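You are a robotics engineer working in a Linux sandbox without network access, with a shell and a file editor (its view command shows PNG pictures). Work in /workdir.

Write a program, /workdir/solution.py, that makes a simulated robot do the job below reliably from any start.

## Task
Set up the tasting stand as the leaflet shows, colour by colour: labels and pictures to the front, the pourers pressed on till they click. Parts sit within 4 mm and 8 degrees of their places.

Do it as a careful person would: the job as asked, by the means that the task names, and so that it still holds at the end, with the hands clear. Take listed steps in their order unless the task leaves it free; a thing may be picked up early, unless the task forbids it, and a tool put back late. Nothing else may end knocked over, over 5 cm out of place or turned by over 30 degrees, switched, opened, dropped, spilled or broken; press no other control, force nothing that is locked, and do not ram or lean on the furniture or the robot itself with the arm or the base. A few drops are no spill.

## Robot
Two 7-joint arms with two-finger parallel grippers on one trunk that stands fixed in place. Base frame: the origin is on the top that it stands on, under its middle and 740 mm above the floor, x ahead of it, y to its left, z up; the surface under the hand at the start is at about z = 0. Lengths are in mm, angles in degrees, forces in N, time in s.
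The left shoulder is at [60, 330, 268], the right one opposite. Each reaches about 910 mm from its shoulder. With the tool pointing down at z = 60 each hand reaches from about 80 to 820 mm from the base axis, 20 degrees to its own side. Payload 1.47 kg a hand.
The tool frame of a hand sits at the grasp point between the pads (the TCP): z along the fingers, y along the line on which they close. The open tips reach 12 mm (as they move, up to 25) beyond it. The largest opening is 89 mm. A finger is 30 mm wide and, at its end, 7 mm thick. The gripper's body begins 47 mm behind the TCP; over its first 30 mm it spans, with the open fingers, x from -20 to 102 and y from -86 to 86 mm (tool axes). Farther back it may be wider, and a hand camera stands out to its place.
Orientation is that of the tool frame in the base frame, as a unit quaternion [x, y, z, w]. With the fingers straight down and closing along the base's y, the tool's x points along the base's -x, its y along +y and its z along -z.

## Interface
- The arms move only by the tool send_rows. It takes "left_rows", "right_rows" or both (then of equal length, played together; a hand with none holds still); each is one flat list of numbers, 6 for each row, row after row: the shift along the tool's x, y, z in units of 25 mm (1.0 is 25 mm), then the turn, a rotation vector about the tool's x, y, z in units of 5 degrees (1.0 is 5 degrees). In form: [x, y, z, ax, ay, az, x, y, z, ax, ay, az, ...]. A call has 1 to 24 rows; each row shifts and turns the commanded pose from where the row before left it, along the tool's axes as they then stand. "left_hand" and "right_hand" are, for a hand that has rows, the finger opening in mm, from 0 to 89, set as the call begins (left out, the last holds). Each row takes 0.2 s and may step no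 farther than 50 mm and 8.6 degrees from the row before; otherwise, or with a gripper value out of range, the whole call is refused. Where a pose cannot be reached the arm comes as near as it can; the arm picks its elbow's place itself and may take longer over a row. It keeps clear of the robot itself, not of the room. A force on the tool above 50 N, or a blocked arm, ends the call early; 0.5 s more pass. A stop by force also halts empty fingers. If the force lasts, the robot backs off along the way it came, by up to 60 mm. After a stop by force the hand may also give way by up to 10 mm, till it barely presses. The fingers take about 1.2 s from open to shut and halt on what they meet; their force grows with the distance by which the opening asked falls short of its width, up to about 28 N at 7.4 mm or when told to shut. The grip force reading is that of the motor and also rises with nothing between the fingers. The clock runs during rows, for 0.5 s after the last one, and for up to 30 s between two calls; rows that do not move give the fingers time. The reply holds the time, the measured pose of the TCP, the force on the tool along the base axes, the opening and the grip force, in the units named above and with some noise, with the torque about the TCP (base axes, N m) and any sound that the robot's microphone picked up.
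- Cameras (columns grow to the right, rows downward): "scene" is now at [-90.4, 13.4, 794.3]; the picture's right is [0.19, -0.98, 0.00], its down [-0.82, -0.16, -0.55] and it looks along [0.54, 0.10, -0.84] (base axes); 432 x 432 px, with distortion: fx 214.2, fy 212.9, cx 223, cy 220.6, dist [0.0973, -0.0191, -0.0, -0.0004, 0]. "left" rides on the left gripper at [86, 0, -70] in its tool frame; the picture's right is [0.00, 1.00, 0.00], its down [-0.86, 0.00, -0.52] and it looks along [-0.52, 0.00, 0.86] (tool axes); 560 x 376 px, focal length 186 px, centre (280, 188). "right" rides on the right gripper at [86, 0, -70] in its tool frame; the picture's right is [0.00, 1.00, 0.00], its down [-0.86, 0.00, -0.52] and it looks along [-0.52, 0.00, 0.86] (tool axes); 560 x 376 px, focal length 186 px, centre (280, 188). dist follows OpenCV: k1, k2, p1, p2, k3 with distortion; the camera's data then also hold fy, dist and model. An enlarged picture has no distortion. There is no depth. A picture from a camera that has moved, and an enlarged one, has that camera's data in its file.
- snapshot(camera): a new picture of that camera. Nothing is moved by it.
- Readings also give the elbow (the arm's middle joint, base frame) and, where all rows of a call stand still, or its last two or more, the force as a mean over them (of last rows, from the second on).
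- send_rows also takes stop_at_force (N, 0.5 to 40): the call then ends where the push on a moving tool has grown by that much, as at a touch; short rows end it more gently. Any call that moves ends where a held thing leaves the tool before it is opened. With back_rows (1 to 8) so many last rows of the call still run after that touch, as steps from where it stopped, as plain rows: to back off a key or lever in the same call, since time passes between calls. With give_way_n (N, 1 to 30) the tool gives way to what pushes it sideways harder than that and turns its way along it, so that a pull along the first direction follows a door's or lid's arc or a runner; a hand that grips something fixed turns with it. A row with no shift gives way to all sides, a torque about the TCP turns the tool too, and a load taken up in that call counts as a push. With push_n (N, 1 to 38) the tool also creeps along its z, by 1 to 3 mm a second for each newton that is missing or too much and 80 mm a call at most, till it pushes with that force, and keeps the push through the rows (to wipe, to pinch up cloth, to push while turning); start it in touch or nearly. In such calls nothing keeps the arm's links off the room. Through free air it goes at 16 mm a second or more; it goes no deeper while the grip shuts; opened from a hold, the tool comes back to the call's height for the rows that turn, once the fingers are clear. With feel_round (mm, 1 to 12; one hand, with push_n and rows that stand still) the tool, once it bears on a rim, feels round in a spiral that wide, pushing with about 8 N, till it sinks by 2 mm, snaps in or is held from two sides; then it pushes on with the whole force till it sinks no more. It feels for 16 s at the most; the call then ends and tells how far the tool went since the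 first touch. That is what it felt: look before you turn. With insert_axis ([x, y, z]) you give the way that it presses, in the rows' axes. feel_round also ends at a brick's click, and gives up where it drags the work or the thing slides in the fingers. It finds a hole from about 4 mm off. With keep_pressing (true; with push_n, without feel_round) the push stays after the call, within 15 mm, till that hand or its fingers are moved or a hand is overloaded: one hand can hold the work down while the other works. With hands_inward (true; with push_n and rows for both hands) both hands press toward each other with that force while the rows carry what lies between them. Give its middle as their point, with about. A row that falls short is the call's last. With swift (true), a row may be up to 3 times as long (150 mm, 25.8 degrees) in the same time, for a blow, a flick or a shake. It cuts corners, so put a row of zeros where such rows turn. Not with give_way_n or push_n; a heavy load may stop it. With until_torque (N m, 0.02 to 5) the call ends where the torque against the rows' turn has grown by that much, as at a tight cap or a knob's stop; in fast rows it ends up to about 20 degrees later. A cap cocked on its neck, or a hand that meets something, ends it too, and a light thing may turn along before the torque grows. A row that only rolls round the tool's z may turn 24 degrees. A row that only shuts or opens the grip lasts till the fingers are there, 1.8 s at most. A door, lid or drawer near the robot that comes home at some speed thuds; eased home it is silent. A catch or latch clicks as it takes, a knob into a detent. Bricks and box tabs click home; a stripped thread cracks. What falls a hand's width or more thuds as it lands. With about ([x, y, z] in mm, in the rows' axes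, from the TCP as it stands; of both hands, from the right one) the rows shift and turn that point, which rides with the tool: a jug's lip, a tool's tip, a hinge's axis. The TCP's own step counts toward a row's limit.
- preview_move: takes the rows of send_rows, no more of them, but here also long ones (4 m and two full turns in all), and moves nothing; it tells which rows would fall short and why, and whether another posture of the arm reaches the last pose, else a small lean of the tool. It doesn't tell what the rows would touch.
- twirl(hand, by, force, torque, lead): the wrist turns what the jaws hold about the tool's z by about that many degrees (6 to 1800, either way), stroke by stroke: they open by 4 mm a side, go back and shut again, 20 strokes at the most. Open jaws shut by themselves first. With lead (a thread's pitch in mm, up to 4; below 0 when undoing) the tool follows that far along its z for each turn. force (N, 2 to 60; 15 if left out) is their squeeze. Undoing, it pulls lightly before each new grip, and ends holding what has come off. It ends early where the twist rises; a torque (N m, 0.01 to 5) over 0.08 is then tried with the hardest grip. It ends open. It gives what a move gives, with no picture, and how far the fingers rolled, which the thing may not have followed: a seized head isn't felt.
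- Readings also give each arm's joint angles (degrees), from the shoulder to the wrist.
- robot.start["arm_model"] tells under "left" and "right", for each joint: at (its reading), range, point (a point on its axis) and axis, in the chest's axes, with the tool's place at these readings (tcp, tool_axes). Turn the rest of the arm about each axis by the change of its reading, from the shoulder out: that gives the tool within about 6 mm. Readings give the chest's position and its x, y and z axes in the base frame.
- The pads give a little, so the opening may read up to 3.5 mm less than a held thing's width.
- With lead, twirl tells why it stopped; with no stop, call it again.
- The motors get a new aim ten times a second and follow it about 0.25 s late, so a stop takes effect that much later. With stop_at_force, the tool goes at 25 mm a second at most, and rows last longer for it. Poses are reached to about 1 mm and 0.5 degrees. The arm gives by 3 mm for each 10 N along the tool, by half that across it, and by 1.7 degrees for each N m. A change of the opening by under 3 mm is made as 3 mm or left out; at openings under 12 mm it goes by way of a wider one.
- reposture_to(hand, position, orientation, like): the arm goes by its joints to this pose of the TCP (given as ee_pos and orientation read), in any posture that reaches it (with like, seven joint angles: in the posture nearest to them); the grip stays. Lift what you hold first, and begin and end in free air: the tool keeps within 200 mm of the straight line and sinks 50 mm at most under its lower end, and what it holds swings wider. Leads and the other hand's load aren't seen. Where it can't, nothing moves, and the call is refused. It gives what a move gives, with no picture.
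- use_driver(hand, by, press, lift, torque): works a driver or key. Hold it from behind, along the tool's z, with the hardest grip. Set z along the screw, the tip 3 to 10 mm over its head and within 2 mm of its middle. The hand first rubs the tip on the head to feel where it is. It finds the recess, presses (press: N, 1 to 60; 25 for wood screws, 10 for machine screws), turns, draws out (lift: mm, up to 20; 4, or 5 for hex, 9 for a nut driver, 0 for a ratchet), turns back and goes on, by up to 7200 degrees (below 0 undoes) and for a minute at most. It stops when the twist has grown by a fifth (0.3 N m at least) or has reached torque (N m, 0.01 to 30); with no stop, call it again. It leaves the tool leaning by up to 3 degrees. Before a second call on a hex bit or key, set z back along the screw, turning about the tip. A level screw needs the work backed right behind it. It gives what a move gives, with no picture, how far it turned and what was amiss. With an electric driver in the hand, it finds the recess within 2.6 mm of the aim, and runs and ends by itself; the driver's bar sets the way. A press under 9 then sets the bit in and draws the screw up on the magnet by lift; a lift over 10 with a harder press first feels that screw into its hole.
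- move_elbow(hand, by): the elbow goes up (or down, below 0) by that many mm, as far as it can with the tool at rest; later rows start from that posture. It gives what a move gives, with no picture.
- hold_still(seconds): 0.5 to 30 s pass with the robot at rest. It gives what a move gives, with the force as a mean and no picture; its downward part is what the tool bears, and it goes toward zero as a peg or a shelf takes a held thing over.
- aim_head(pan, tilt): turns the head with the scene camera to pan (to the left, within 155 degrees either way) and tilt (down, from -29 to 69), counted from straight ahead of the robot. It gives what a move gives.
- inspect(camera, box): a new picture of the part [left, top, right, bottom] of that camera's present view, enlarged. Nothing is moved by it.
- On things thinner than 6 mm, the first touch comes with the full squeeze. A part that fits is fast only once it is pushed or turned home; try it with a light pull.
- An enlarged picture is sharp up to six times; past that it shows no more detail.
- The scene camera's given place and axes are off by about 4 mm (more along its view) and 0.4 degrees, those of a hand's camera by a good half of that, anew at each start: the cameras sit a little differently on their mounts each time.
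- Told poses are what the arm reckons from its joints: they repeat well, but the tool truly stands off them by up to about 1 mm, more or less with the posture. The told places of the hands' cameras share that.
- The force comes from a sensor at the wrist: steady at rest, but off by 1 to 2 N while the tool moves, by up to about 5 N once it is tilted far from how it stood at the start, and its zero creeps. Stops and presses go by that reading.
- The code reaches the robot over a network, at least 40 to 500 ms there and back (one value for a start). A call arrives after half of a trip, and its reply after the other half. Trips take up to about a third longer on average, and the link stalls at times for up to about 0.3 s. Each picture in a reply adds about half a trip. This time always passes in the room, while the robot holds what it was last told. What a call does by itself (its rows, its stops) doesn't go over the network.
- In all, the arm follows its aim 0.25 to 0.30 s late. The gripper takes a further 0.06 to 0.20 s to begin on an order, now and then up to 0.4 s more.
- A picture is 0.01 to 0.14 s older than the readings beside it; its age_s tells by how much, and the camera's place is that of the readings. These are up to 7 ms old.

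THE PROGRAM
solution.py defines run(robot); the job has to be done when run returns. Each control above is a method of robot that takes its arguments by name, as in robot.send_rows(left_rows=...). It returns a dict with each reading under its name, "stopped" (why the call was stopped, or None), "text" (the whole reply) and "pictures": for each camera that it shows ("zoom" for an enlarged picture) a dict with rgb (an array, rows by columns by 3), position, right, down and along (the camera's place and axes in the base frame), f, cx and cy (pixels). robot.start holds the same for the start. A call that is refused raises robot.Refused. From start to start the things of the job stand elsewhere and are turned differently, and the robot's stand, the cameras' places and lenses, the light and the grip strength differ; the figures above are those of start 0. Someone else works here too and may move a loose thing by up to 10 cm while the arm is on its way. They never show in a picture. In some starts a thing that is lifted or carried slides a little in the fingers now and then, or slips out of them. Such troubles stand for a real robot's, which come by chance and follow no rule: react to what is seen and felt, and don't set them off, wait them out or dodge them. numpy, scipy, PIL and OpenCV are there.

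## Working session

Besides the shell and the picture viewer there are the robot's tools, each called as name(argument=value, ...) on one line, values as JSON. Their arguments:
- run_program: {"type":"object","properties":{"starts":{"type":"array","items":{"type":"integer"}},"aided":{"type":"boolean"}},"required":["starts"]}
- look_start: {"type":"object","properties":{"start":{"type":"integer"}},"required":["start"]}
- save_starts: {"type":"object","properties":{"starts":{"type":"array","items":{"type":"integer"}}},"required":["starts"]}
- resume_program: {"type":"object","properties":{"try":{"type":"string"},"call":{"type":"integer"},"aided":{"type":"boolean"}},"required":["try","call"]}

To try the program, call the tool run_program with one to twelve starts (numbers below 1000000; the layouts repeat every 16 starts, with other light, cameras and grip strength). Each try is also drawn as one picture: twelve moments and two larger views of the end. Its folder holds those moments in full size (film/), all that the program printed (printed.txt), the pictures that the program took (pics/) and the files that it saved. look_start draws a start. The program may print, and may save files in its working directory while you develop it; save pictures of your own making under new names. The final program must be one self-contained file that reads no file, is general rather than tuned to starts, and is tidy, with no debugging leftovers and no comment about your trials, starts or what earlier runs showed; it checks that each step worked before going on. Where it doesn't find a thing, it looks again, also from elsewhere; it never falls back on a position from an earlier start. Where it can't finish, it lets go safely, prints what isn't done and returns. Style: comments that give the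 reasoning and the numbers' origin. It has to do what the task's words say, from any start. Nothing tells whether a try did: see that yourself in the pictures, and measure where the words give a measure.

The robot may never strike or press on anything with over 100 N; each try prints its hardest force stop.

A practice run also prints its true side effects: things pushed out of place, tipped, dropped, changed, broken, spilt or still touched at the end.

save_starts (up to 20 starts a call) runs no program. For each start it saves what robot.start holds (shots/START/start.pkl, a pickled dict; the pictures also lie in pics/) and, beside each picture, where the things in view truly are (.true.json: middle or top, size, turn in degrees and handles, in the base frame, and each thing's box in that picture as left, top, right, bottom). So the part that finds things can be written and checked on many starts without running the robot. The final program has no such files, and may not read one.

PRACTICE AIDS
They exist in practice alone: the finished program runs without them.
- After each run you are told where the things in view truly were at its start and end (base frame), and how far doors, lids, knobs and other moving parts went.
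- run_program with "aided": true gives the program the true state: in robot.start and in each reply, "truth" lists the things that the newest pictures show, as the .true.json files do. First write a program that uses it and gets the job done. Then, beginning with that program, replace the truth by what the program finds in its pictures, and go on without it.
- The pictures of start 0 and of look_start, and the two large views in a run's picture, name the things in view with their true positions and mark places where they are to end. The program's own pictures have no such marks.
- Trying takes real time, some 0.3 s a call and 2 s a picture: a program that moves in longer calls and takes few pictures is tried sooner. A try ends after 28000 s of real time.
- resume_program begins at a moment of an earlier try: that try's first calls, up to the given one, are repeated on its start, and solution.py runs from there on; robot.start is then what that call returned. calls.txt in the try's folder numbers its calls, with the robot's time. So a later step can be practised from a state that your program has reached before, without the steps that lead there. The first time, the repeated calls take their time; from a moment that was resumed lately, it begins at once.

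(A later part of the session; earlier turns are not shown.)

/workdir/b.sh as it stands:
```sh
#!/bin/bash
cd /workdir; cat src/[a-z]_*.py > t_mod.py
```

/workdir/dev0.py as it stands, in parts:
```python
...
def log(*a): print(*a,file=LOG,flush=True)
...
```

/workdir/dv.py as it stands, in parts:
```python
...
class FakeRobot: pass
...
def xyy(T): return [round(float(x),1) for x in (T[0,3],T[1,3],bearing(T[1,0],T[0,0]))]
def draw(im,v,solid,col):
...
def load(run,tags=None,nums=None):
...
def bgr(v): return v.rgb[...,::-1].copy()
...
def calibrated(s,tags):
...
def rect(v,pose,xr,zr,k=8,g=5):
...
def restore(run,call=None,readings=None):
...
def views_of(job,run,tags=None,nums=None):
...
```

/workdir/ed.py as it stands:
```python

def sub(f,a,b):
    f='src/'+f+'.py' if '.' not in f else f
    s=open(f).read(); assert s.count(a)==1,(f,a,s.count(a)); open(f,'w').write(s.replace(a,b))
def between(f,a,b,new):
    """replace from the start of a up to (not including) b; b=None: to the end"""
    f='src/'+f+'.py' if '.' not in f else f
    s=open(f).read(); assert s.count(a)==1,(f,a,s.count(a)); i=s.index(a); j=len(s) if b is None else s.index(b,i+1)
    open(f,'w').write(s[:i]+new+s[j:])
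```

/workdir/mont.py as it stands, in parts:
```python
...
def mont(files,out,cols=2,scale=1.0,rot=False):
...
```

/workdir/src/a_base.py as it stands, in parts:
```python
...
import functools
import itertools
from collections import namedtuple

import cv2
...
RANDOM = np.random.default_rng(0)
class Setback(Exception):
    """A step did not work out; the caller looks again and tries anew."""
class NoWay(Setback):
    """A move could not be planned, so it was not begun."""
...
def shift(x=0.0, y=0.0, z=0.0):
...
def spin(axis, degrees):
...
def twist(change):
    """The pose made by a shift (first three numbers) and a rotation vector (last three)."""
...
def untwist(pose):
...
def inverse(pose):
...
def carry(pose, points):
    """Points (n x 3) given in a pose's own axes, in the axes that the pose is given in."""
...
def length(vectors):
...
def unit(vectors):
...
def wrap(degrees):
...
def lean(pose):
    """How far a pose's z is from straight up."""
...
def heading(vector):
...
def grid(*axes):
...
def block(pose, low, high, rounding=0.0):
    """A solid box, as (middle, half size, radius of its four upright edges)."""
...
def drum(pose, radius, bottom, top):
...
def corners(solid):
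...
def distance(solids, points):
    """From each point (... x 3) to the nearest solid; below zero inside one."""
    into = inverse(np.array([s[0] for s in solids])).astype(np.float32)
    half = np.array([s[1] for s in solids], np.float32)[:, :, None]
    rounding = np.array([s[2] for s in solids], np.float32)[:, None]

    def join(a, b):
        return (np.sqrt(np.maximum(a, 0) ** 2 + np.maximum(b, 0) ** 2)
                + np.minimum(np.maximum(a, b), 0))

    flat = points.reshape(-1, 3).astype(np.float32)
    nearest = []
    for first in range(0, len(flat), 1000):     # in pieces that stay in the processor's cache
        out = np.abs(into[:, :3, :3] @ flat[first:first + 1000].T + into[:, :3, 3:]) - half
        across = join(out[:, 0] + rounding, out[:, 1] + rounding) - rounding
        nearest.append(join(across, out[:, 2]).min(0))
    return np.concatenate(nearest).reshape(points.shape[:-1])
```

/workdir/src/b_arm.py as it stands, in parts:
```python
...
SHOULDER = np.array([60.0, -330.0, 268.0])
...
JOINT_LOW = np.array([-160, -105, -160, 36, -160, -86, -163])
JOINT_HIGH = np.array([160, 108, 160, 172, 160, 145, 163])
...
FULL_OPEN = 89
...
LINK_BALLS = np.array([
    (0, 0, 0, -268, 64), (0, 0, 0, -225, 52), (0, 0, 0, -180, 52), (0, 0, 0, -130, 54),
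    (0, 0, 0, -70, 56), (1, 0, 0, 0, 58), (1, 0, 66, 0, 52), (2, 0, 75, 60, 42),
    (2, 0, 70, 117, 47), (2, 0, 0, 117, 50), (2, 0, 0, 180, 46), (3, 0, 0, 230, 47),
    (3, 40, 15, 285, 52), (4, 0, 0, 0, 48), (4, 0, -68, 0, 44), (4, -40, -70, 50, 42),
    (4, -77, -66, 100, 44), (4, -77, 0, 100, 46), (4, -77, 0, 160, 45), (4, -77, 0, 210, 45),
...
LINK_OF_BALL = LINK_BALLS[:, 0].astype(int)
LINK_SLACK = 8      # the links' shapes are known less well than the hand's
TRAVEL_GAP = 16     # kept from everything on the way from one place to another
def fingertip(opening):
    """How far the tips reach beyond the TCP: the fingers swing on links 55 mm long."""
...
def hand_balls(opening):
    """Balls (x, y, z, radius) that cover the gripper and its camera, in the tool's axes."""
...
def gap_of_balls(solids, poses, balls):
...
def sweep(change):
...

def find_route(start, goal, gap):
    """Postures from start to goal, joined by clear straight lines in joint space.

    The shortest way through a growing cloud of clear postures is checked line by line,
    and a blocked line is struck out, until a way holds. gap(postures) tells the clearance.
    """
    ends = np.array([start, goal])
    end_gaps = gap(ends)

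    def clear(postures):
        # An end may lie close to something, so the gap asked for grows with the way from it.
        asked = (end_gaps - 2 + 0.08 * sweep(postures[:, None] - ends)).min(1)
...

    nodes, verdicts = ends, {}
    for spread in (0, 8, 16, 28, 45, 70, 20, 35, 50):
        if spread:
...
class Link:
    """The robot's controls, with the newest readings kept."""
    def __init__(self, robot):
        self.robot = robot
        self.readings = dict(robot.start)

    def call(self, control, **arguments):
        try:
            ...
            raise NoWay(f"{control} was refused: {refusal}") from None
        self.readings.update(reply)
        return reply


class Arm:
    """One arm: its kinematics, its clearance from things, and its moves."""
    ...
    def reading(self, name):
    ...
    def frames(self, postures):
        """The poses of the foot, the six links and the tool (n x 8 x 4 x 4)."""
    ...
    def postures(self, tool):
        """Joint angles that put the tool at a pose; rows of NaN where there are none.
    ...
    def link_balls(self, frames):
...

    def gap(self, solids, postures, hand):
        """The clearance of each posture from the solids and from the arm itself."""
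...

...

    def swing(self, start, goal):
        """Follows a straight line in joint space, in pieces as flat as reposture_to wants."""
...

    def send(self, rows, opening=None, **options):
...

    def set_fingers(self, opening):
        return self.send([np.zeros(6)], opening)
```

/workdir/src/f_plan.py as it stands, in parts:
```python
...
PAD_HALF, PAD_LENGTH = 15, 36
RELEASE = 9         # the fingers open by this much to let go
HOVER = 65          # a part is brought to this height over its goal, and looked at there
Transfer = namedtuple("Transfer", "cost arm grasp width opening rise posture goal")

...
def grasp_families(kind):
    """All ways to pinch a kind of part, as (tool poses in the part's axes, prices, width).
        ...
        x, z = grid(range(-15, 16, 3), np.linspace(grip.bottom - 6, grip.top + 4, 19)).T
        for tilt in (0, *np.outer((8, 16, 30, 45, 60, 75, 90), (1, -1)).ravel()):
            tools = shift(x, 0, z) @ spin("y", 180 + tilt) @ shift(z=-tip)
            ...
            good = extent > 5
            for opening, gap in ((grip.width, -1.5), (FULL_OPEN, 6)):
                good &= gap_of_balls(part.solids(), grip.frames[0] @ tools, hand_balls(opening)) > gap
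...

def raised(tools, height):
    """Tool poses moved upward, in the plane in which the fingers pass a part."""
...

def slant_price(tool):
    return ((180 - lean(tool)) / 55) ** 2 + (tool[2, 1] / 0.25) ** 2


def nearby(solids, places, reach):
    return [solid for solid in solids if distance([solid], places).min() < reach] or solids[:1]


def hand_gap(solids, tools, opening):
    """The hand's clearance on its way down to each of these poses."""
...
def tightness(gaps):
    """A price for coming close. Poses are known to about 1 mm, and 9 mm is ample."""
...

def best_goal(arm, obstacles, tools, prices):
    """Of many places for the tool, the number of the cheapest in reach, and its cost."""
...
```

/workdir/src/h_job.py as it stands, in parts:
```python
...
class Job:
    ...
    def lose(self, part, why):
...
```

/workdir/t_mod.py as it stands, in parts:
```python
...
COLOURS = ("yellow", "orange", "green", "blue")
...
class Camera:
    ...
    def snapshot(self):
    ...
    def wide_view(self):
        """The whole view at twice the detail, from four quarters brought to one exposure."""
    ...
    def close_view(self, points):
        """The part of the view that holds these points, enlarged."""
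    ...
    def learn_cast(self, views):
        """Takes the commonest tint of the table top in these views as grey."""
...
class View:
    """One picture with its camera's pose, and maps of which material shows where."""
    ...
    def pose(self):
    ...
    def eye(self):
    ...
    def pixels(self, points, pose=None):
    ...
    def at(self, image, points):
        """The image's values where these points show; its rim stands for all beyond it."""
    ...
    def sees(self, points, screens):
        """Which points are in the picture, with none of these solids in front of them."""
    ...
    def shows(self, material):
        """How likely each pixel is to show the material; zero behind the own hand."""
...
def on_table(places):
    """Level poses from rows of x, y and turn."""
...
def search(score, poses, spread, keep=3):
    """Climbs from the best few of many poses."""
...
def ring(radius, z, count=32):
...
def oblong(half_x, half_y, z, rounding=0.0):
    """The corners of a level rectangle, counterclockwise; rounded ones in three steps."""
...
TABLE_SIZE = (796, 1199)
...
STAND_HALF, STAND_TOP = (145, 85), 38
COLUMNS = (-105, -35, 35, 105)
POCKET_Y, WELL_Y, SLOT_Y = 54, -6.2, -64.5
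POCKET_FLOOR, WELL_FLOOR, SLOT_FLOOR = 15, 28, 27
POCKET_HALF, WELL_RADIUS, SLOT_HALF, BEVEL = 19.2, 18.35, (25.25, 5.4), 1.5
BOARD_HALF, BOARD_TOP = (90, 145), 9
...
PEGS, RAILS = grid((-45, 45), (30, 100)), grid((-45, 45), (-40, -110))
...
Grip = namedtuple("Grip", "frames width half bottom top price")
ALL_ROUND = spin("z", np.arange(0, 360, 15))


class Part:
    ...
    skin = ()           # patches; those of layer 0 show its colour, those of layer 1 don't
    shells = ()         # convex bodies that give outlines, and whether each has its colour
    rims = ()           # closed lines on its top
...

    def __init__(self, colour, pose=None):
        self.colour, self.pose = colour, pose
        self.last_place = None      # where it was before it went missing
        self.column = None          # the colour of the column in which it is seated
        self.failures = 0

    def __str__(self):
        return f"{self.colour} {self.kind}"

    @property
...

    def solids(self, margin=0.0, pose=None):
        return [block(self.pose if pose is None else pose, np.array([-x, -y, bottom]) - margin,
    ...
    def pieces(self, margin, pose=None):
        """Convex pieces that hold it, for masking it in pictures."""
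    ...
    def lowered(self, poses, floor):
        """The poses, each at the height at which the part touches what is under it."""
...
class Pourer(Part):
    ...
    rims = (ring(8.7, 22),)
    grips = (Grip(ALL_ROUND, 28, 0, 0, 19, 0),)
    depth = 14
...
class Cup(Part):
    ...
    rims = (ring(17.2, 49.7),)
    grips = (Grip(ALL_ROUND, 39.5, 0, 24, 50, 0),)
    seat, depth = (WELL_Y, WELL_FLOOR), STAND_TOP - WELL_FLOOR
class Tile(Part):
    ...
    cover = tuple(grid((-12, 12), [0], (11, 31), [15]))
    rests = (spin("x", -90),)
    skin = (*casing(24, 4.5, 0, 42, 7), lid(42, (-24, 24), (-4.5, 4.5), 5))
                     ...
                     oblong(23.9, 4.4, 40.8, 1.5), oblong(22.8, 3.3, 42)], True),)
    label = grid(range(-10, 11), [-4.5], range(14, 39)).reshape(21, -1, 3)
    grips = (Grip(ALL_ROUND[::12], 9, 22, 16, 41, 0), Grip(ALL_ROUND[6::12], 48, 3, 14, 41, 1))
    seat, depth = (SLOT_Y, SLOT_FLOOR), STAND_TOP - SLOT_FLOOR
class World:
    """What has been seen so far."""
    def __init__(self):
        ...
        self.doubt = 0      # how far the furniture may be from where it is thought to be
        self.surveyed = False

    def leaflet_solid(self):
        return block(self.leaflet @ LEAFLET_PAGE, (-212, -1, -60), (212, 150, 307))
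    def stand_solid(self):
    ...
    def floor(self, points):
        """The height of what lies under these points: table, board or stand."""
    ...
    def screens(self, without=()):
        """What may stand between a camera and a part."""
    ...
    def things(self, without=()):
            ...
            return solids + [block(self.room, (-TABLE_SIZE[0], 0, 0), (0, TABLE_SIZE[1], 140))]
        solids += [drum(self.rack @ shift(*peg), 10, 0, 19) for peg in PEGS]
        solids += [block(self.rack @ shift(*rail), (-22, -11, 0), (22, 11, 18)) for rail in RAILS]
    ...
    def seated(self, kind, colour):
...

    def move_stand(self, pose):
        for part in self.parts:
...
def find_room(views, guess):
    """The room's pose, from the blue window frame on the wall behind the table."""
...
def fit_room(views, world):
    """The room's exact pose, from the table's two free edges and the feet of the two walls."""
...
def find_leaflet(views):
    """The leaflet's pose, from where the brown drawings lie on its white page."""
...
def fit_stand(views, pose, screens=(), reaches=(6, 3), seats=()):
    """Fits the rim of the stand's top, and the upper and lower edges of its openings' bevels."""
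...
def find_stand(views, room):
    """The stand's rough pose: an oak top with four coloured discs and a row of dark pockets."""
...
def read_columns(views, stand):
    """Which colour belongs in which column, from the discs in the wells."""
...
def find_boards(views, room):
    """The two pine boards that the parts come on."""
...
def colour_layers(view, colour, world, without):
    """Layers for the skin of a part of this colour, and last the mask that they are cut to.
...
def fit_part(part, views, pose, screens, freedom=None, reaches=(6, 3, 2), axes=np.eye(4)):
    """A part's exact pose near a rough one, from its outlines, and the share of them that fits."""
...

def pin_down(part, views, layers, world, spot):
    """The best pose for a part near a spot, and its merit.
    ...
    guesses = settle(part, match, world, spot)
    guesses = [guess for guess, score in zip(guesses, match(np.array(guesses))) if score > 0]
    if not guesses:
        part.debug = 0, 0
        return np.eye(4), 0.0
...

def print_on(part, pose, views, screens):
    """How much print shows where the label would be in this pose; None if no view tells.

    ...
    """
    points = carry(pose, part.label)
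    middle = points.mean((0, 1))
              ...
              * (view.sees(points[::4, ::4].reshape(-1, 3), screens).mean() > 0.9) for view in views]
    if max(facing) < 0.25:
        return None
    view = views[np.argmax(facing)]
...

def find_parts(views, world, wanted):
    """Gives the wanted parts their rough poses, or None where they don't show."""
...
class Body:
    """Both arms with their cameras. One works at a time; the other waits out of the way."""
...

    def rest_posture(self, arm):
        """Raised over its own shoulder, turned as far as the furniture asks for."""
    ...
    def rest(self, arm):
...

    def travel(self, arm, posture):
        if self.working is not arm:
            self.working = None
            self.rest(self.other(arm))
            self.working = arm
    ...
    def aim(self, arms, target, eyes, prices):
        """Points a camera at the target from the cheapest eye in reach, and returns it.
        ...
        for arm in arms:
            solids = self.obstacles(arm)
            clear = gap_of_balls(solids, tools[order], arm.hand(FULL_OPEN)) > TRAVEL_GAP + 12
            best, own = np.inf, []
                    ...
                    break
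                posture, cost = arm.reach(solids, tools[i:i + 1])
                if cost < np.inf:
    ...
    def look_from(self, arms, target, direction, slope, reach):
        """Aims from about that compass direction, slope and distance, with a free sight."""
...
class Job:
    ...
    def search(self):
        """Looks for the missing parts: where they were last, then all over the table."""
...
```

```bash
cd /workdir; grep "^view" runs/015_start3/log.txt | awk '{print $2,$3,$4,$5}' | tr '\n' ';' | cut -c1-2500; echo; grep -m1 "stopped in row" runs/015_start3/log.txt; cat mont.py; cat t7.py; grep -n -i -A2 "refus" runs/015_start3/calls.txt | head; sed -n '358,372p' runs/015_start3/calls.txt | cut -c1-250
```

```text
1 find_surroundings  ;2 find_surroundings  ;3 find_surroundings  ;4 find_surroundings  ;5 look_over_table  ;6 look_over_table  ;7 look_over_table  ;8 look_over_table  ;9 look_over_table  ;10 look_over_table  ;11 look_over_table  ;12 look_over_table  ;13 look_over_table  ;14 calibrate  ;15 calibrate  ;16 calibrate  ;17 calibrate  ;18 calibrate  ;19 calibrate  ;20 study orange bottle;21 study orange bottle;22 take orange bottle;23 bring orange bottle;24 set_in orange bottle;25 set_in orange bottle;26 study green bottle;27 study green bottle;28 take green bottle;29 bring green bottle;30 set_in green bottle;31 set_in green bottle;32 study yellow bottle;33 study yellow bottle;34 take yellow bottle;35 bring yellow bottle;36 study yellow bottle;37 study yellow bottle;38 take yellow bottle;39 bring yellow bottle;40 set_in yellow bottle;41 set_in yellow bottle;42 study black pourer;43 study black pourer;44 take black pourer;45 bring black pourer;46 set_in black pourer;47 set_in black pourer;48 set_in black pourer;49 study black pourer;50 study black pourer;51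 take black pourer;52 bring black pourer;53 set_in black pourer;54 set_in black pourer;55 set_in black pourer;56 study black pourer;57 study black pourer;58 take black pourer;59 bring black pourer;60 set_in black pourer;61 set_in black pourer;62 set_in black pourer;63 study black pourer;64 study black pourer;65 take black pourer;66 search  ;67 search  ;68 search  ;69 study black pourer;70 study black pourer;71 take black pourer;72 search  ;73 search  ;74 search  ;75 study yellow cup;76 study yellow cup;77 take yellow cup;78 bring yellow cup;79 set_in yellow cup;80 set_in yellow cup;81 study green cup;82 study green cup;83 take green cup;84 bring green cup;85 set_in green cup;86 set_in green cup;87 study blue cup;88 study blue cup;89 take blue cup;90 bring blue cup;91 set_in blue cup;92 set_in blue cup;93 study orange cup;94 study orange cup;95 study orange cup;96 study orange cup;97 study yellow tile;98 study yellow tile;99 study yellow tile;100 take yellow tile;101 bring yellow tile;102 set_in yellow tile;103 set_in yellow tile;104 study orange tile;105 study orange tile;106 take orange tile;107 bring orange tile;108 set_in orange tile;109 set_in orange tile;110 study green tile;111 study green tile;112 take green tile;113 bring green tile;114 set_in green tile;115 set_in green tile;116 study blue tile;117 study blue tile;118 take blue tile;119 bring blue tile;120 set_in blue tile;121 set_in blue tile;

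95 167.9 send_rows left [381.0, 91.3, 99.8] F [0.1, -0.4, -1.8] w 36.0 23.9 [34, -1, 2, 142, 0, 39, 138] {'stop_at_force': 4} stopped in row 21 (left hand): the force on the tool changed by as much as was asked; the commanded pose now lies on the row's line, as far along as the tool got
import cv2,glob,sys,numpy as np
def mont(files,out,cols=2,scale=1.0,rot=False):
    ims=[cv2.imread(f) if isinstance(f,str) else f for f in files]
    ims=[cv2.resize(i,None,fx=scale,fy=scale,interpolation=cv2.INTER_AREA if scale<1 else cv2.INTER_CUBIC) for i in ims]
    if rot: ims=[i[::-1,::-1] for i in ims]
    H=max(i.shape[0] for i in ims);W=max(i.shape[1] for i in ims)
    rows=(len(ims)+cols-1)//cols
    o=np.zeros((rows*H,cols*W,3),np.uint8)
    for k,i in enumerate(ims):
        o[k//cols*H:k//cols*H+i.shape[0],k%cols*W:k%cols*W+i.shape[1]]=i
        if isinstance(files[k],str): cv2.putText(o,files[k].split('/')[-1][:-4],(k%cols*W+3,k//cols*H+14),0,0.45,(255,0,255),1)
    cv2.imwrite(out,o)
if __name__=='__main__':
    out,cols,scale,rot=sys.argv[1:5]
    mont(sys.argv[5:],out,int(cols),float(scale),int(rot))
from dv import *
import t_mod,sys
t_mod.log=lambda*a:None
for s in map(int,sys.argv[1:]):
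    V,c=calibrated(s,['survey']); r=FakeRobot(); r.start=V[-1].arm.link.readings; job=Job(r); w=job.world
    w.room,w.stand,w.boards,w.leaflet=c['room2'],c['stand'],c['boards'],c['leaflet']; w.surveyed=True; w.doubt=8
    w.columns=read_columns(V,w.stand); t=time.time(); find_parts(V,w,w.parts); print(s,list(w.columns),time.time()-t); T=all_truth(s)
    tiles = np.array([p.middle for p in w.parts if isinstance(p, Tile) and p.pose is not None]).reshape(-1, 3)
    w.rack = min((b @ spin("z", turn) for b in w.boards for turn in (0, 180)),key=lambda rack: length(carry(inverse(rack), tiles)[:, :2] - RAILS.mean(0)).sum())
    for p in w.parts:
        if p.pose is None: print(p,'missing'); continue
        tr=truth_of(p,T); t=time.time()
        try: pl,_=job.plan(p); g=pl.grasp; o='%s %.1f w%d o%d tilt %.0f %s -> %s lean %d'%(pl.arm.side,pl.cost,pl.width,pl.opening,180-lean(g),g[:3,3].round(),pl.goal[:2,3].round(),lean(pl.goal))
        except Setback as e: o=e
        except StopIteration: o=''
        print(p,'err %d'%(length(p.middle-tr['centre']) if tr else -1),'lean %d'%lean(p.pose),np.round(p.debug[1:],2),o,'%.1fs'%(time.time()-t))
        if o!='': col=job.column_for(p); p.pose=w.seat(p,col); p.column=col
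358 614.0 s inspect
359 616.8 s reposture_to
360 620.9 s reposture_to
361 624.6 s reposture_to
362 624.8 s inspect
363 630.5 s reposture_to
364 630.7 s inspect
365 632.6 s send_rows
366 634.9 s reposture_to
367 636.7 s reposture_to
368 638.3 s reposture_to
369 639.9 s send_rows
370 643.7 s reposture_to
371 646.2 s reposture_to
372 646.4 s inspect
```

```bash
cd /workdir; cat > sv.py <<'EOF'
import sys,pickle,cv2
from mont import mont
run=sys.argv[1]; cols=int(sys.argv[2]); ims=[]
for n in sys.argv[3:]:
    d=pickle.load(open(f'runs/{run}/views/{int(n):03d}.pkl','rb')); im=cv2.imdecode(d['picture']['rgb'],1)[...,::-1]
    im=cv2.resize(im,(560,376),interpolation=cv2.INTER_AREA); cv2.putText(im,n+' '+d['tag'],(3,14),0,0.45,(255,0,255),1); ims.append(im)
mont(ims,'v/a.png',cols,0.85 if cols>2 else 1)
EOF
python sv.py 015_start3 3 63 64 65 93 94 6; python lg.py 015_start3 "cup call 358" | cut -c1-150
```

```text
=== advance orange cup call 358 cpu 111
359 616.8 rp left [406.8,-28.2,252.7] F [-0.2,0.2,0.3] w 48.0 0.1 [47,-2,-2,118,3,54,139] dq 2 
360 620.9 rp left [386.4,293.3,234.3] F [-0.2,-0.2,0.6] w 48.0 0.2 [34,-35,-17,148,-25,64,-16] dq 1 
361 624.6 rp left [293.5,328.0,91.8] F [-0.1,-0.2,0.6] w 48.0 0.1 [34,-16,-19,157,-24,63,-111] dq 0 
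view 93 study orange cup
363 630.5 rp left [292.8,347.8,91.8] F [-0.6,0.1,0.6] w 48.0 0.1 [-8,-16,-12,158,16,60,119] dq 3 
view 94 study orange cup
study orange cup 0.8 (0.80,0.91)
 studied err [-1.4 -0.4 -0.6] tilt 84/85 yaw -177/85
 plan left cost 5.9 w 39 open 57 tilt 75 tcp [-14. 0 40.] goal [235. 502. 0.] lean 0
365 632.6 sr left [292.9,347.7,91.8] F [-0.5,-0.1,0.8] w 56.9 0.0 [-8,-16,-12,158,16,60,119] {'left_hand': 57.5} 
366 634.9 rp left [439.8,332.9,147.4] F [-0.3,0.1,0.5] w 56.9 0.1 [15,-24,-16,163,83,14,82] dq 3 
REFUSED rp was refused: it found no way there; nothing moved
367 636.7 rp left [373.9,360.1,117.9] F [0.1,0.2,0.6] w 56.9 0.1 [29,-28,-22,166,116,-11,64] dq 1 
REFUSED rp was refused: it found no way there; nothing moved
368 638.3 rp left [307.6,355.7,96.8] F [-0.2,-0.1,0.6] w 56.9 0.1 [36,-30,-24,167,133,-23,54] dq 1 
REFUSED rp was refused: it found no way there; nothing moved
SETBACK in take rp was refused: it found no way there; nothing moved
SETBACK in advance rp was refused: it found no way there; nothing moved
369 639.9 sr left [307.8,356.1,167.4] F [-0.1,0.1,0.8] w 56.9 0.0 [43,-42,-28,159,141,-42,44] {} 
```

View /workdir/v/a.png

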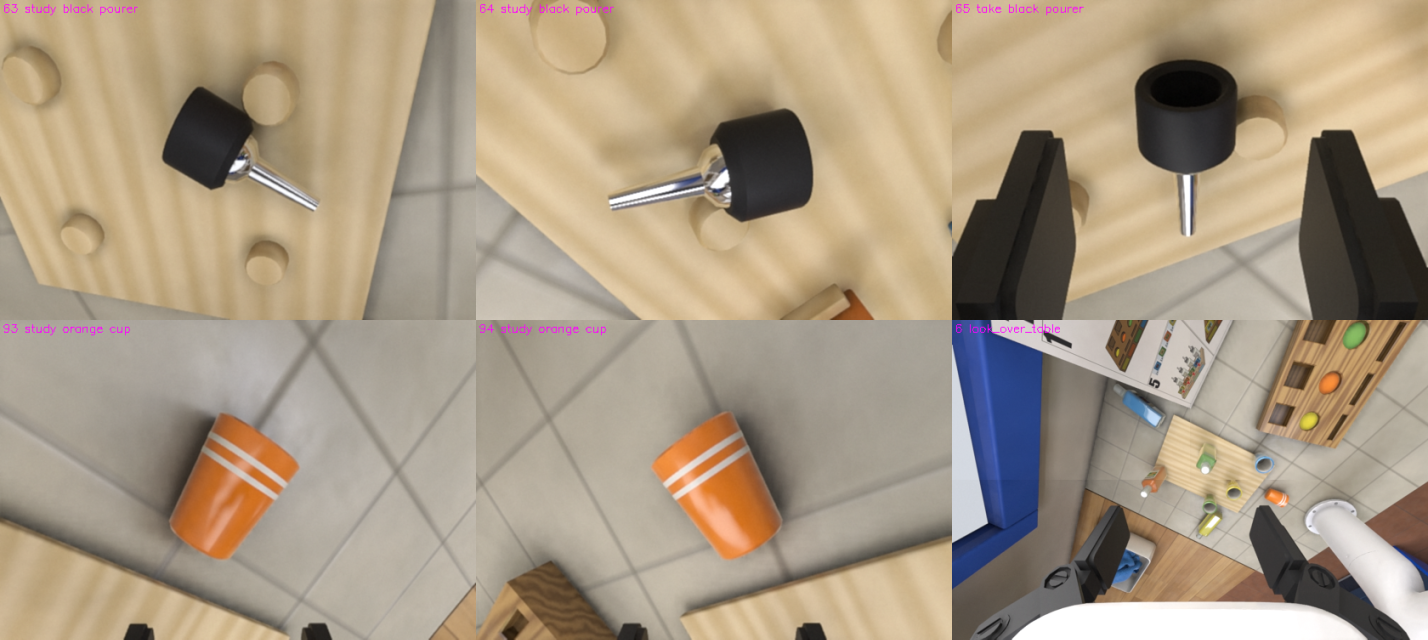

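```bash
cd /workdir; export OMP_NUM_THREADS=1; cat > t8.py <<'EOF'
from dv import *
import re
job=restore('015_start3',358); arm=job.left
def inner(arm,q,op=89):
    hand=hand_balls(op); fr=arm.frames([q]); links=arm.link_balls(fr)[0]; balls=np.r_[links,carry(fr[0,7],hand[:,:3])]; R=np.r_[LINK_BALLS[:,4],hand[:,3]]; L=np.r_[LINK_OF_BALL,[7]*len(hand)]
    D=length(links[:,None]-balls)-R[:len(links),None]-R; D[L-LINK_OF_BALL[:,None]<3]=999; i,j=np.unravel_index(D.argmin(),D.shape); return round(D.min()),int(i),int(L[i]),int(j),int(L[j])
out=[]
for f in glob.glob('runs/01[1-5]*/log.txt'):
    for l in open(f):
        m=re.search(r'reposture_to (\w+) .* w ([\d.]+) [\d.]+ (\[.*?\])',l)
        if m: q=eval(m.group(3)); out.append((inner(arm,q,float(m.group(2))),q))
for o in sorted(out)[:14]: print(o)
for q in ([30,-84,-17,147,7,120,-139],[43,-32,-26,168,150,-35,44]): print('refused',inner(arm,q))
V=views_of(job,'015_start3',nums=[6,9,64,65,11,12]); ims=[]
w=job.world
for v in V:
    im=bgr(v)
    if v.number<20:
        draw(im,v,w.leaflet_solid(),(0,0,255)); im=cv2.resize(im,None,fx=.6,fy=.6,interpolation=cv2.INTER_AREA)
    else:
        for p in PEGS:
            for z in (9,19): cv2.polylines(im,[np.int32(v.pixels(carry(w.rack@shift(*p),ring(10,z)))*8)],True,(0,0,255),1,cv2.LINE_AA,3)
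    ims.append(im)
mont(ims,'v/a.png',2)
EOF
python t8.py
```

```text
((7, 5, 1, 34, 7), [40, -77, -12, 145, 7, 115, -135])
((16, 6, 1, 28, 7), [40, -74, 12, 149, 24, 107, -101])
((22, 5, 1, 57, 7), [-24, -69, -1, 149, -14, 108, 128])
((27, 6, 1, 28, 7), [36, -74, 15, 148, 28, 107, -99])
((27, 6, 1, 71, 7), [39, -46, 27, 169, 32, 86, 101])
((28, 6, 1, 57, 7), [23, -82, 16, 141, 17, 121, 137])
((30, 6, 1, 28, 7), [39, -76, 13, 147, 22, 105, -100])
((32, 5, 1, 34, 7), [50, -70, -7, 143, 7, 110, -131])
((34, 4, 0, 90, 7), [-21, -20, -3, 167, 24, 67, 136])
((39, 6, 1, 57, 7), [-25, -78, 6, 148, 11, 105, 146])
((45, 4, 0, 47, 7), [5, -42, 7, 166, -6, 77, -75])
((47, 5, 1, 90, 7), [3, -46, 13, 166, 22, 76, 134])
((49, 5, 1, 90, 7), [7, -66, 14, 164, 18, 81, 127])
((50, 4, 0, 90, 7), [-48, -19, -12, 164, 24, 66, 141])
refused (-13, 5, 1, 34, 7)
refused (-7, 3, 0, 90, 7)
```

View /workdir/v/a.png

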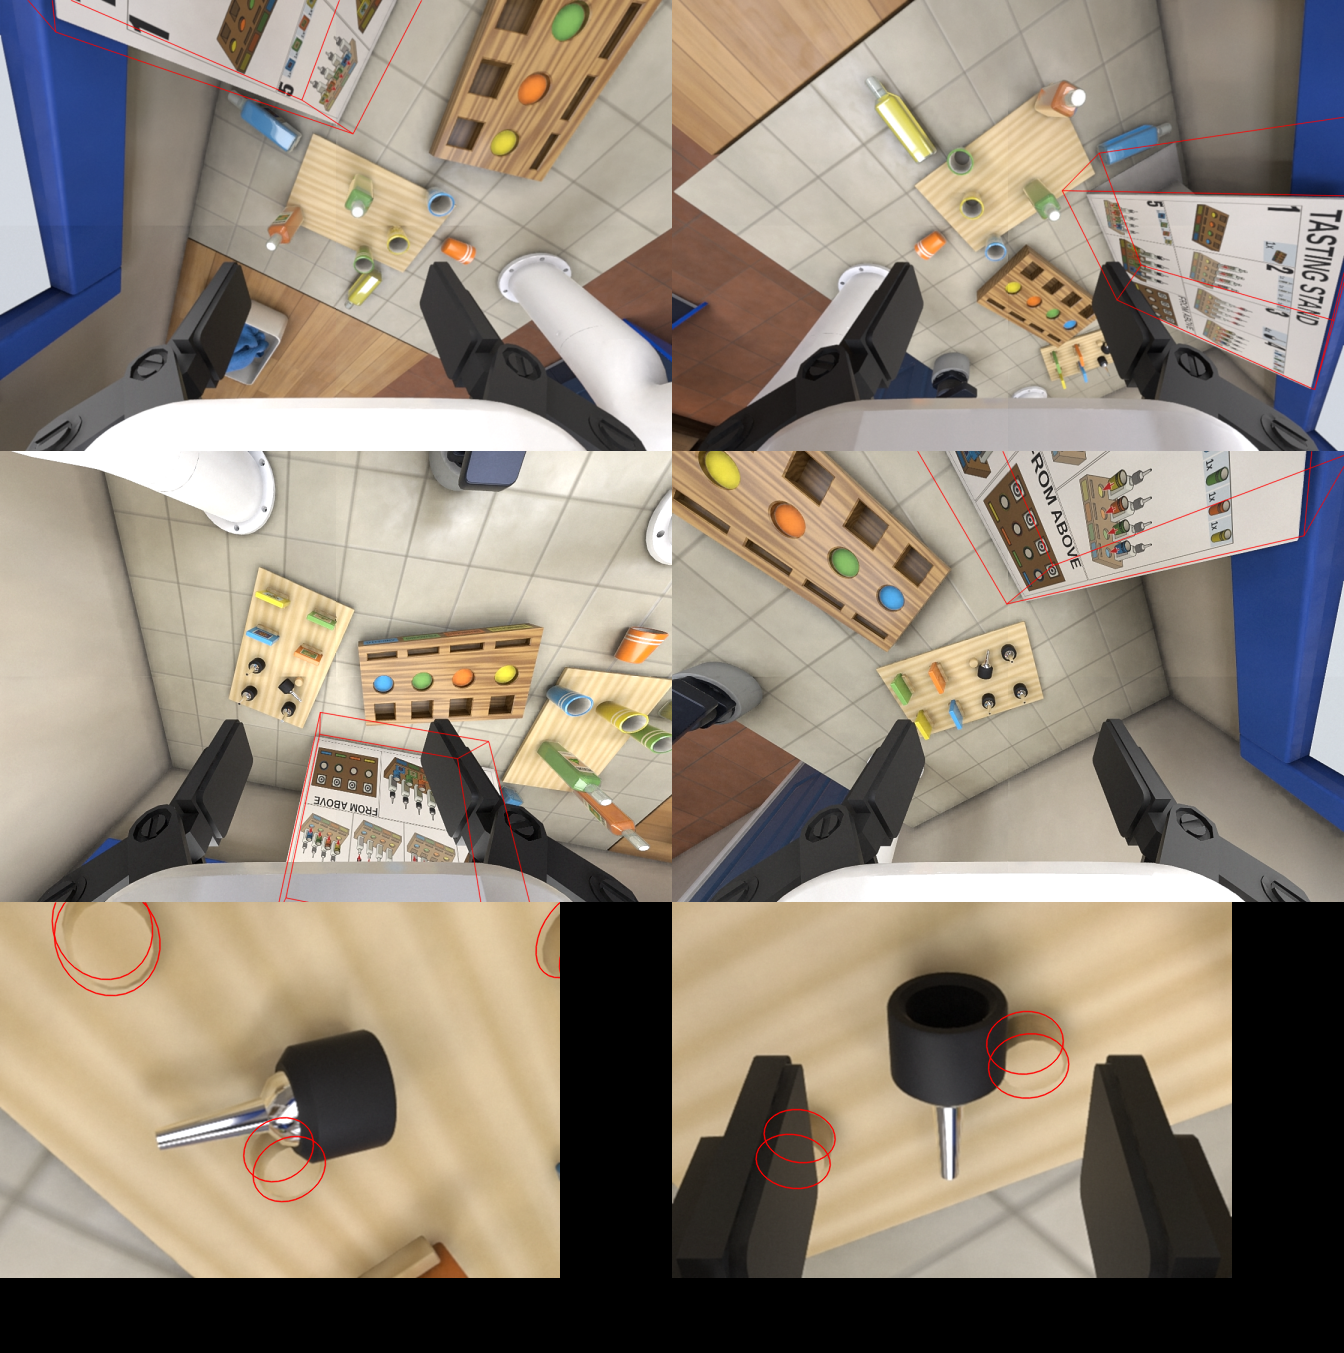

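```bash
cd /workdir; export OMP_NUM_THREADS=1; cat > t8.py <<'EOF'
from dv import *
ims=[]
for call,col,nums in ((390,'yellow',[97,98,99]),(410,'orange',[104,105]),(430,'green',[110,111]),(455,'blue',[116,117])):
    job=restore('015_start3',call); p=[p for p in job.world.parts if str(p)==col+' tile'][0]; V=views_of(job,'015_start3',nums=nums)
    v=max(V,key=lambda v:-p.pose[:3,1]@unit(v.eye-p.middle)); ims.append(rect(v,p.pose@shift(y=-4.5),(-28,28),(-4,46),6,10))
    for lo,hi in ((14,39),(28,41),(30,41)):
        p.label=grid(range(-10, 11), [-4.5], range(lo, hi)).reshape(21, -1, 3)
        flip=shift(z=42)@spin('y',180)
        print(col,lo,hi,[np.round(print_on(p,p.pose@T,V,job.world.screens([p])) or -1,3).item() for T in (np.eye(4),spin('z',180),flip,flip@spin('z',180))])
mont(ims,'v/a.png',4)
EOF
python t8.py | sed 's/\(\.[0-9][0-9][0-9]\)[0-9]*/\1/g'; grep -h "^prints" runs/015*/log.txt | sed 's/np.float32//g; s/\(\.[0-9][0-9][0-9]\)[0-9]*/\1/g'
```

```text
yellow 14 39 [0.071, 0.017, 0.072, 0.041]
yellow 28 41 [0.094, 0.014, 0.071, 0.061]
yellow 30 41 [0.094, 0.014, 0.059, 0.059]
orange 14 39 [0.067, 0.016, 0.082, 0.039]
orange 28 41 [0.065, 0.017, 0.075, 0.061]
orange 30 41 [0.078, 0.017, 0.067, 0.059]
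green 14 39 [0.061, 0.010, 0.082, 0.037]
green 28 41 [0.043, 0.009, 0.079, 0.061]
green 30 41 [0.046, 0.009, 0.070, 0.061]
blue 14 39 [0.075, 0.009, 0.075, 0.039]
blue 28 41 [0.082, 0.012, 0.076, 0.064]
blue 30 41 [0.082, 0.014, 0.070, 0.059]
prints [(0.006), (0.013), (0.006), (0.074)]
prints [(0.006), (0.066), (0.004), (0.003)]
prints [(0.009), (0.075), (0.008), (0.010)]
prints [(0.062), (0.004), None, (0.003)]
prints [(0.003), (0.004), (0.057), (0.006)]
prints [(0.005), (0.004), (0.004), (0.065)]
prints [(0.016), None]
prints [(0.016), (0.071)]
prints [(0.016), (0.067)]
prints [(0.011), (0.060)]
prints [(0.010), (0.075)]
```

View /workdir/v/a.png

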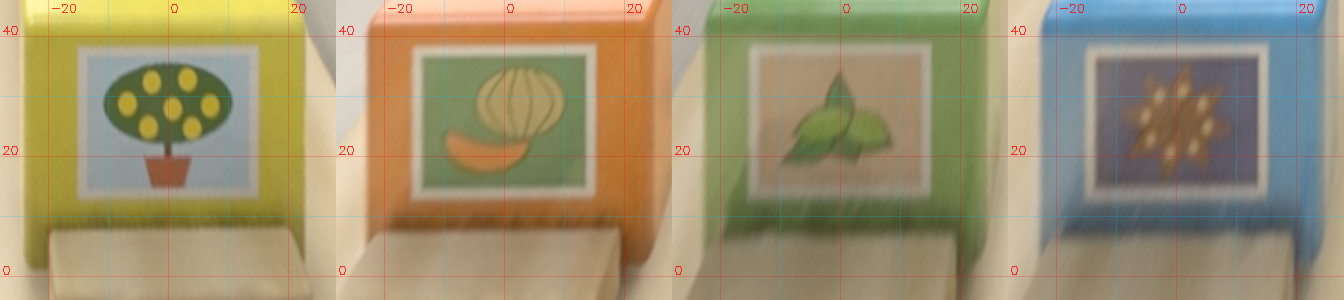

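```bash
cd /workdir; cat > /tmp/e.py <<'EOF'
from ed import *
# ---- arm
between('b_arm','    def gap(self, solids, postures, hand):','    def swing(self','''    def gap(self, solids, frames, hand):
        """The clearance of the links from the solids, and of the whole arm from itself."""
        links, radii = self.link_balls(frames), LINK_BALLS[:, 4]
        moving = LINK_OF_BALL >= 2
        outer = (distance(solids, links[:, moving]) - radii[moving]).min(1)
        balls = np.concatenate([links, carry(frames[:, 7], hand[:, :3])], 1)
        # Links that are less than three joints apart cannot meet within the joints' ranges.
        a, b = np.nonzero(np.r_[LINK_OF_BALL, [7] * len(hand)] - LINK_OF_BALL[:, None] >= 3)
        squares = (balls ** 2).sum(2)
        apart = squares[:, a] + squares[:, b] - 2 * (links @ balls.swapaxes(1, 2))[:, a, b]
        inner = (np.sqrt(apart) - radii[a] - np.r_[radii, hand[:, 3]][b]).min(1)
        return np.minimum(outer, inner) - LINK_SLACK

    def reach(self, solids, tools, hand):
        """The best posture at the first pose that leads on through the others, and its cost.

        The hand isn't checked against the solids: that doesn't depend on the posture.
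        """
        found = [self.postures(tools[0])]
        if np.isnan(found[0]).all():
            return None, np.inf
        found = np.stack(found + [self.postures(tool) for tool in tools[1:]], 1)
        found = found[(np.abs(found - found[:, :1])[..., 3:] < 65).all((1, 2))]
        # A plain posture is cheap: little twist in the links, and no joint near its stop.
        room = np.minimum(found - JOINT_LOW, JOINT_HIGH - found)
        costs = (((found / (200, 200, 80, np.inf, 110, np.inf, np.inf)) ** 2).sum(2)
                 + ((1 - room / 18).clip(0) ** 2).sum(2)).max(1)
        costs += sweep(found[:, 0] - self.joints) / 2000
        best = np.argsort(costs)[:14]
        if not len(best):
            return None, np.inf
        gaps = self.gap(solids, self.frames(found[best].reshape(-1, 7)), hand)
        gaps = gaps.reshape(len(best), -1).min(1)
        costs = np.where(gaps > 8, costs[best] + 2 * (1 - gaps / 45).clip(0) ** 2, np.inf)
        return found[best[costs.argmin()], 0], costs.min()

    def lifted(self, posture):
        """The postures nearest to this one that have the tool higher up."""
        tool = self.frames([posture])[0, 7]
        choices = [self.postures(shift(z=height) @ tool) for height in (45, 100, 170)]
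        return [found[np.nanargmin(sweep(found - posture))]
                for found in choices if not np.isnan(found).all()]

    def travel(self, solids, posture):
        """Goes to a posture through free air."""
        hand = self.hand()

        def gap(postures):
            frames = self.frames(postures)
            return np.minimum(self.gap(solids, frames, hand),
                              gap_of_balls(solids, frames[:, 7], hand))

        hints = self.lifted(self.joints) + self.lifted(posture)
        route = find_route(self.joints, posture, hints, gap)
        if route is None:
            raise NoWay(f"the {self.side} arm has no clear way")
        for stop in route[1:]:
            self.swing(self.joints, stop)

''')
sub('b_arm','def find_route(start, goal, gap):','def find_route(start, goal, hints, gap):')
sub('b_arm','''    The shortest way through a growing cloud of clear postures is checked line by line,
    and a blocked line is struck out, until a way holds. gap(postures) tells the clearance.''',
'''    The shortest way through the hints and a growing cloud of other postures is checked line
    by line, and a blocked line is struck out, till a way holds. gap tells the clearance.''')
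sub('b_arm','nodes, verdicts = ends, {}','nodes, verdicts = np.array([start, goal, *hints]), {}')
sub('b_arm','''        self.readings = dict(robot.start)
''','''        self.readings = dict(robot.start)
        self.clicks = 0     # how many have been heard
''')
sub('b_arm','''        self.readings.update(reply)
''','''        self.readings.update(reply)
        self.clicks += bool(re.search(r"heard:.*(snap|click)", reply["text"]))
''')
sub('a_base','import itertools\n','import itertools\nimport re\n')
sub('g_body','''            solids = self.obstacles(arm)
            clear = gap_of_balls(solids, tools[order], arm.hand(FULL_OPEN)) > TRAVEL_GAP + 12''',
'''            solids, hand = self.obstacles(arm), arm.hand(FULL_OPEN)
            # Fingers that are half shut reach 12 mm farther.
            clear = gap_of_balls(solids, tools[order], hand) > TRAVEL_GAP + 12''')
sub('g_body','arm.reach(solids, tools[i:i + 1])','arm.reach(solids, tools[i:i + 1], hand)')
# ---- world
sub('d_world','= 15, 28, 27','= 14, 30, 26')
sub('d_world','drum(self.rack @ shift(*peg), 10, 0, 19)','drum(self.rack @ shift(*peg), 9.5, 0, 18)')
between('d_world','    def __init__(self, colour, pose=None):','    def __str__','''    def __init__(self, colour, pose=None):
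        self.colour, self.pose = colour, pose
        self.last_place = None      # where it was before it went missing
        self.column = None          # the colour of the column in which it is seated
        self.attempts = self.failures = 0
        self.laid_out = False       # whether it has been laid down so as to be stood up
        self.clicked = False

''')
sub('d_world','''    def solids(self, margin=0.0, pose=None):''','''    def lose(self, why):
        """Marks the part as missing, and returns the setback that tells of it."""
        self.last_place, self.pose, self.column = self.middle, None, None
        self.laid_out = self.clicked = False
        return Setback(f"the {self} {why}")

    def solids(self, margin=0.0, pose=None):''')
sub('d_world','''    shells = ()         # convex''','''    skin_top = 0        # up to where it has its colour
    shells = ()         # convex''')
sub('d_world','grips = (Grip(ALL_ROUND, 28, 0, 0, 19, 0),)','grips = (Grip(ALL_ROUND, 28, 0, 0, 19, 0), Grip(ALL_ROUND[::6], 6.5, 0, 30, 54, 2))')
sub('d_world','grips = (Grip(ALL_ROUND, 39.5, 0, 24, 50, 0),)','grips = (Grip(ALL_ROUND, 39.5, 0, 24, 50, 0), Grip(shift(z=25) @ END_TO_END, 50, 9, -9, 9, 1.5))')
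sub('d_world','''ALL_ROUND = spin("z", np.arange(0, 360, 15))
''','''ALL_ROUND = spin("z", np.arange(0, 360, 15))
END_TO_END = spin("x", (90, -90))
''')
sub('d_world','''    grips = (Grip(ALL_ROUND[::12], 9, 22, 16, 41, 0), Grip(ALL_ROUND[6::12], 48, 3, 14, 41, 1))''',
'''    header = grid(range(-10, 11), [-4.5], range(31, 41)).reshape(21, -1, 3)    # blank if upside down
    grips = (Grip(ALL_ROUND[::12], 9, 23, 1, 41, 0), Grip(ALL_ROUND[6::12], 48, 4, 1, 41, 1),
             Grip(shift(z=21) @ END_TO_END, 42, 23, -4, 4, 1))''')
sub('d_world','range(14, 39)).reshape','range(12, 31)).reshape')
sub('d_world','rests = (spin("x", -90),)','rests = (spin("y", 90), spin("x", -90))     # on its side, and flat')
sub('d_world','''    def move_stand(self''','''    def column_under(self, part):
        """The colour of a column in whose seat the part stands, whichever way it faces."""
        for colour in self.columns:
            off = inverse(self.seat(part, colour)) @ part.pose
            if length(off[:2, 3]) < 4 and abs(off[2, 3]) < 2.5 and lean(off) < 6:
                return colour
        return None

    def loose(self):
        return [part for part in self.parts if part.pose is not None and not part.column]

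    def move_stand(self''')
# ---- find
sub('e_find','def pin_down(part, views, layers, world, spot):','def pin_down(part, views, layers, world, spot, hints=()):')
sub('e_find','''    guesses = [guess for guess, score in zip(guesses, match(np.array(guesses))) if score > 0]
    if not guesses:''','''    guesses = [guess for guess, score in zip(guesses, match(np.array(guesses))) if score > 0]
    guesses += hints
    if not guesses:''')
sub('e_find','''def print_on(part, pose, views, screens):
    """How much print shows where the label would be in this pose; None if no view tells.''','''def print_on(label, pose, views, screens):
    """How much print shows where a label would be in this pose; NaN if no view tells.''')
sub('e_find','points = carry(pose, part.label)','points = carry(pose, label)')
sub('e_find','''    if max(facing) < 0.25:
        return None''','''    if max(facing) < 0.25:
        return np.nan''')
sub('e_find','''def find_parts(views''','''def colour_share(part, views, world):
    """How much of a part's place has its colour, in the best view; NaN if none shows it well."""
    patches = np.concatenate(part.skin)
    patches = patches[patches[:, 6] == 0]
    points, normals = carry(part.pose, patches[:, :3]), unit(patches[:, 3:6]) @ part.pose[:3, :3].T
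    shares = []
    for view in views:
        if length(view.eye - part.middle) < 2.2 * view.lens[0, 0]:      # 2.2 mm to a pixel
            facing = points[(normals * unit(view.eye - points)).sum(1) > 0.3]
            seen = view.sees(facing, world.screens([part]))
            if seen.sum() > 4 + len(facing) / 2:
                shares.append(view.at(view.shows(part.colour), facing[seen]).mean())
    return max(shares, default=np.nan)


def find_parts(views''')
# ---- plan
between('f_plan','        for tilt in (0, *np.outer','            for opening, gap in','''        for tilt in (0, *np.outer((8, 16, *range(30, 151, 15)), (1, -1)).ravel()):
            tools = shift(x, 0, z) @ spin("y", 180 + tilt) @ shift(z=-tip)
            on_pad = carry(inverse(tools), face) - (0, 0, tip - PAD_LENGTH / 2)
            inset = ((PAD_HALF, PAD_LENGTH / 2) - np.abs(on_pad[..., ::2])).min(2)
            weights = ((inset - 1.5) / 3).clip(0, 1)        # the pads' edges are rounded
            weights /= weights.sum(1, keepdims=True) + 1e-9
            middles = weights @ face
            extent = np.sqrt(12 * (weights * length(face - middles[:, None]) ** 2).sum(1)).clip(1)
            lever = length(carry(grip.frames[0], middles) - (0, 0, kind.skin_top / 2))
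            prices = (grip.price + 10 / extent + (lever / extent / 2) ** 2
                      + (6 / inset.max(1).clip(1)) ** 2
                      + ((weights * on_pad[..., 0]).sum(1) / 14) ** 2)
            good = (extent > 6) & (inset.max(1) > 5)
''')
between('f_plan','def slant_price(tool):','def nearby','''def slant_price(part, tool):
    """A price for a leaning hand, and for fingers that don't close on the level."""
    return ((180 - lean(tool)) / 55) ** 2 + (tool[2, 1] / (0.25 if part.symmetry else 0.4)) ** 2


''')
between('f_plan','def best_goal(',None,'''def best_place(arm, obstacles, tools, hand, prices):
    """Of many places for the tool, the number of the cheapest in reach, and its cost."""
    # A hand that leans toward its shoulder is the likeliest to get there.
    outward = (tools[:, :3, 2] * unit(tools[:, :3, 3] - arm.shoulder))[:, :2].sum(1)
    prices = prices + 0.5 * (outward.max() - outward)
    best = None, np.inf
    for number in np.argsort(prices)[:30]:
        if prices[number] + 0.5 >= best[1]:
            break
        cost = arm.reach(obstacles, [raised(tools[number], HOVER), tools[number]], hand)[1] / 2
        if prices[number] + cost < best[1]:
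            best = number, prices[number] + cost
    return best


def plan_transfer(body, part, goals, goal_prices, budget=14):
    """The cheapest way for one hand to bring a part to one of these goals, or None."""
    ground, things = body.world.ground(), body.world.things([part])
    round_part, round_goals = nearby(things, part.middle), nearby(things, goals[:, :3, 3])
    obstacles = {arm: body.obstacles(arm, [part]) for arm in body.arms}
    # After failures the prices are shaken, so that the same grasp isn't tried for ever.
    families = [(grasps, prices + slant_price(part, part.pose @ grasps[0])
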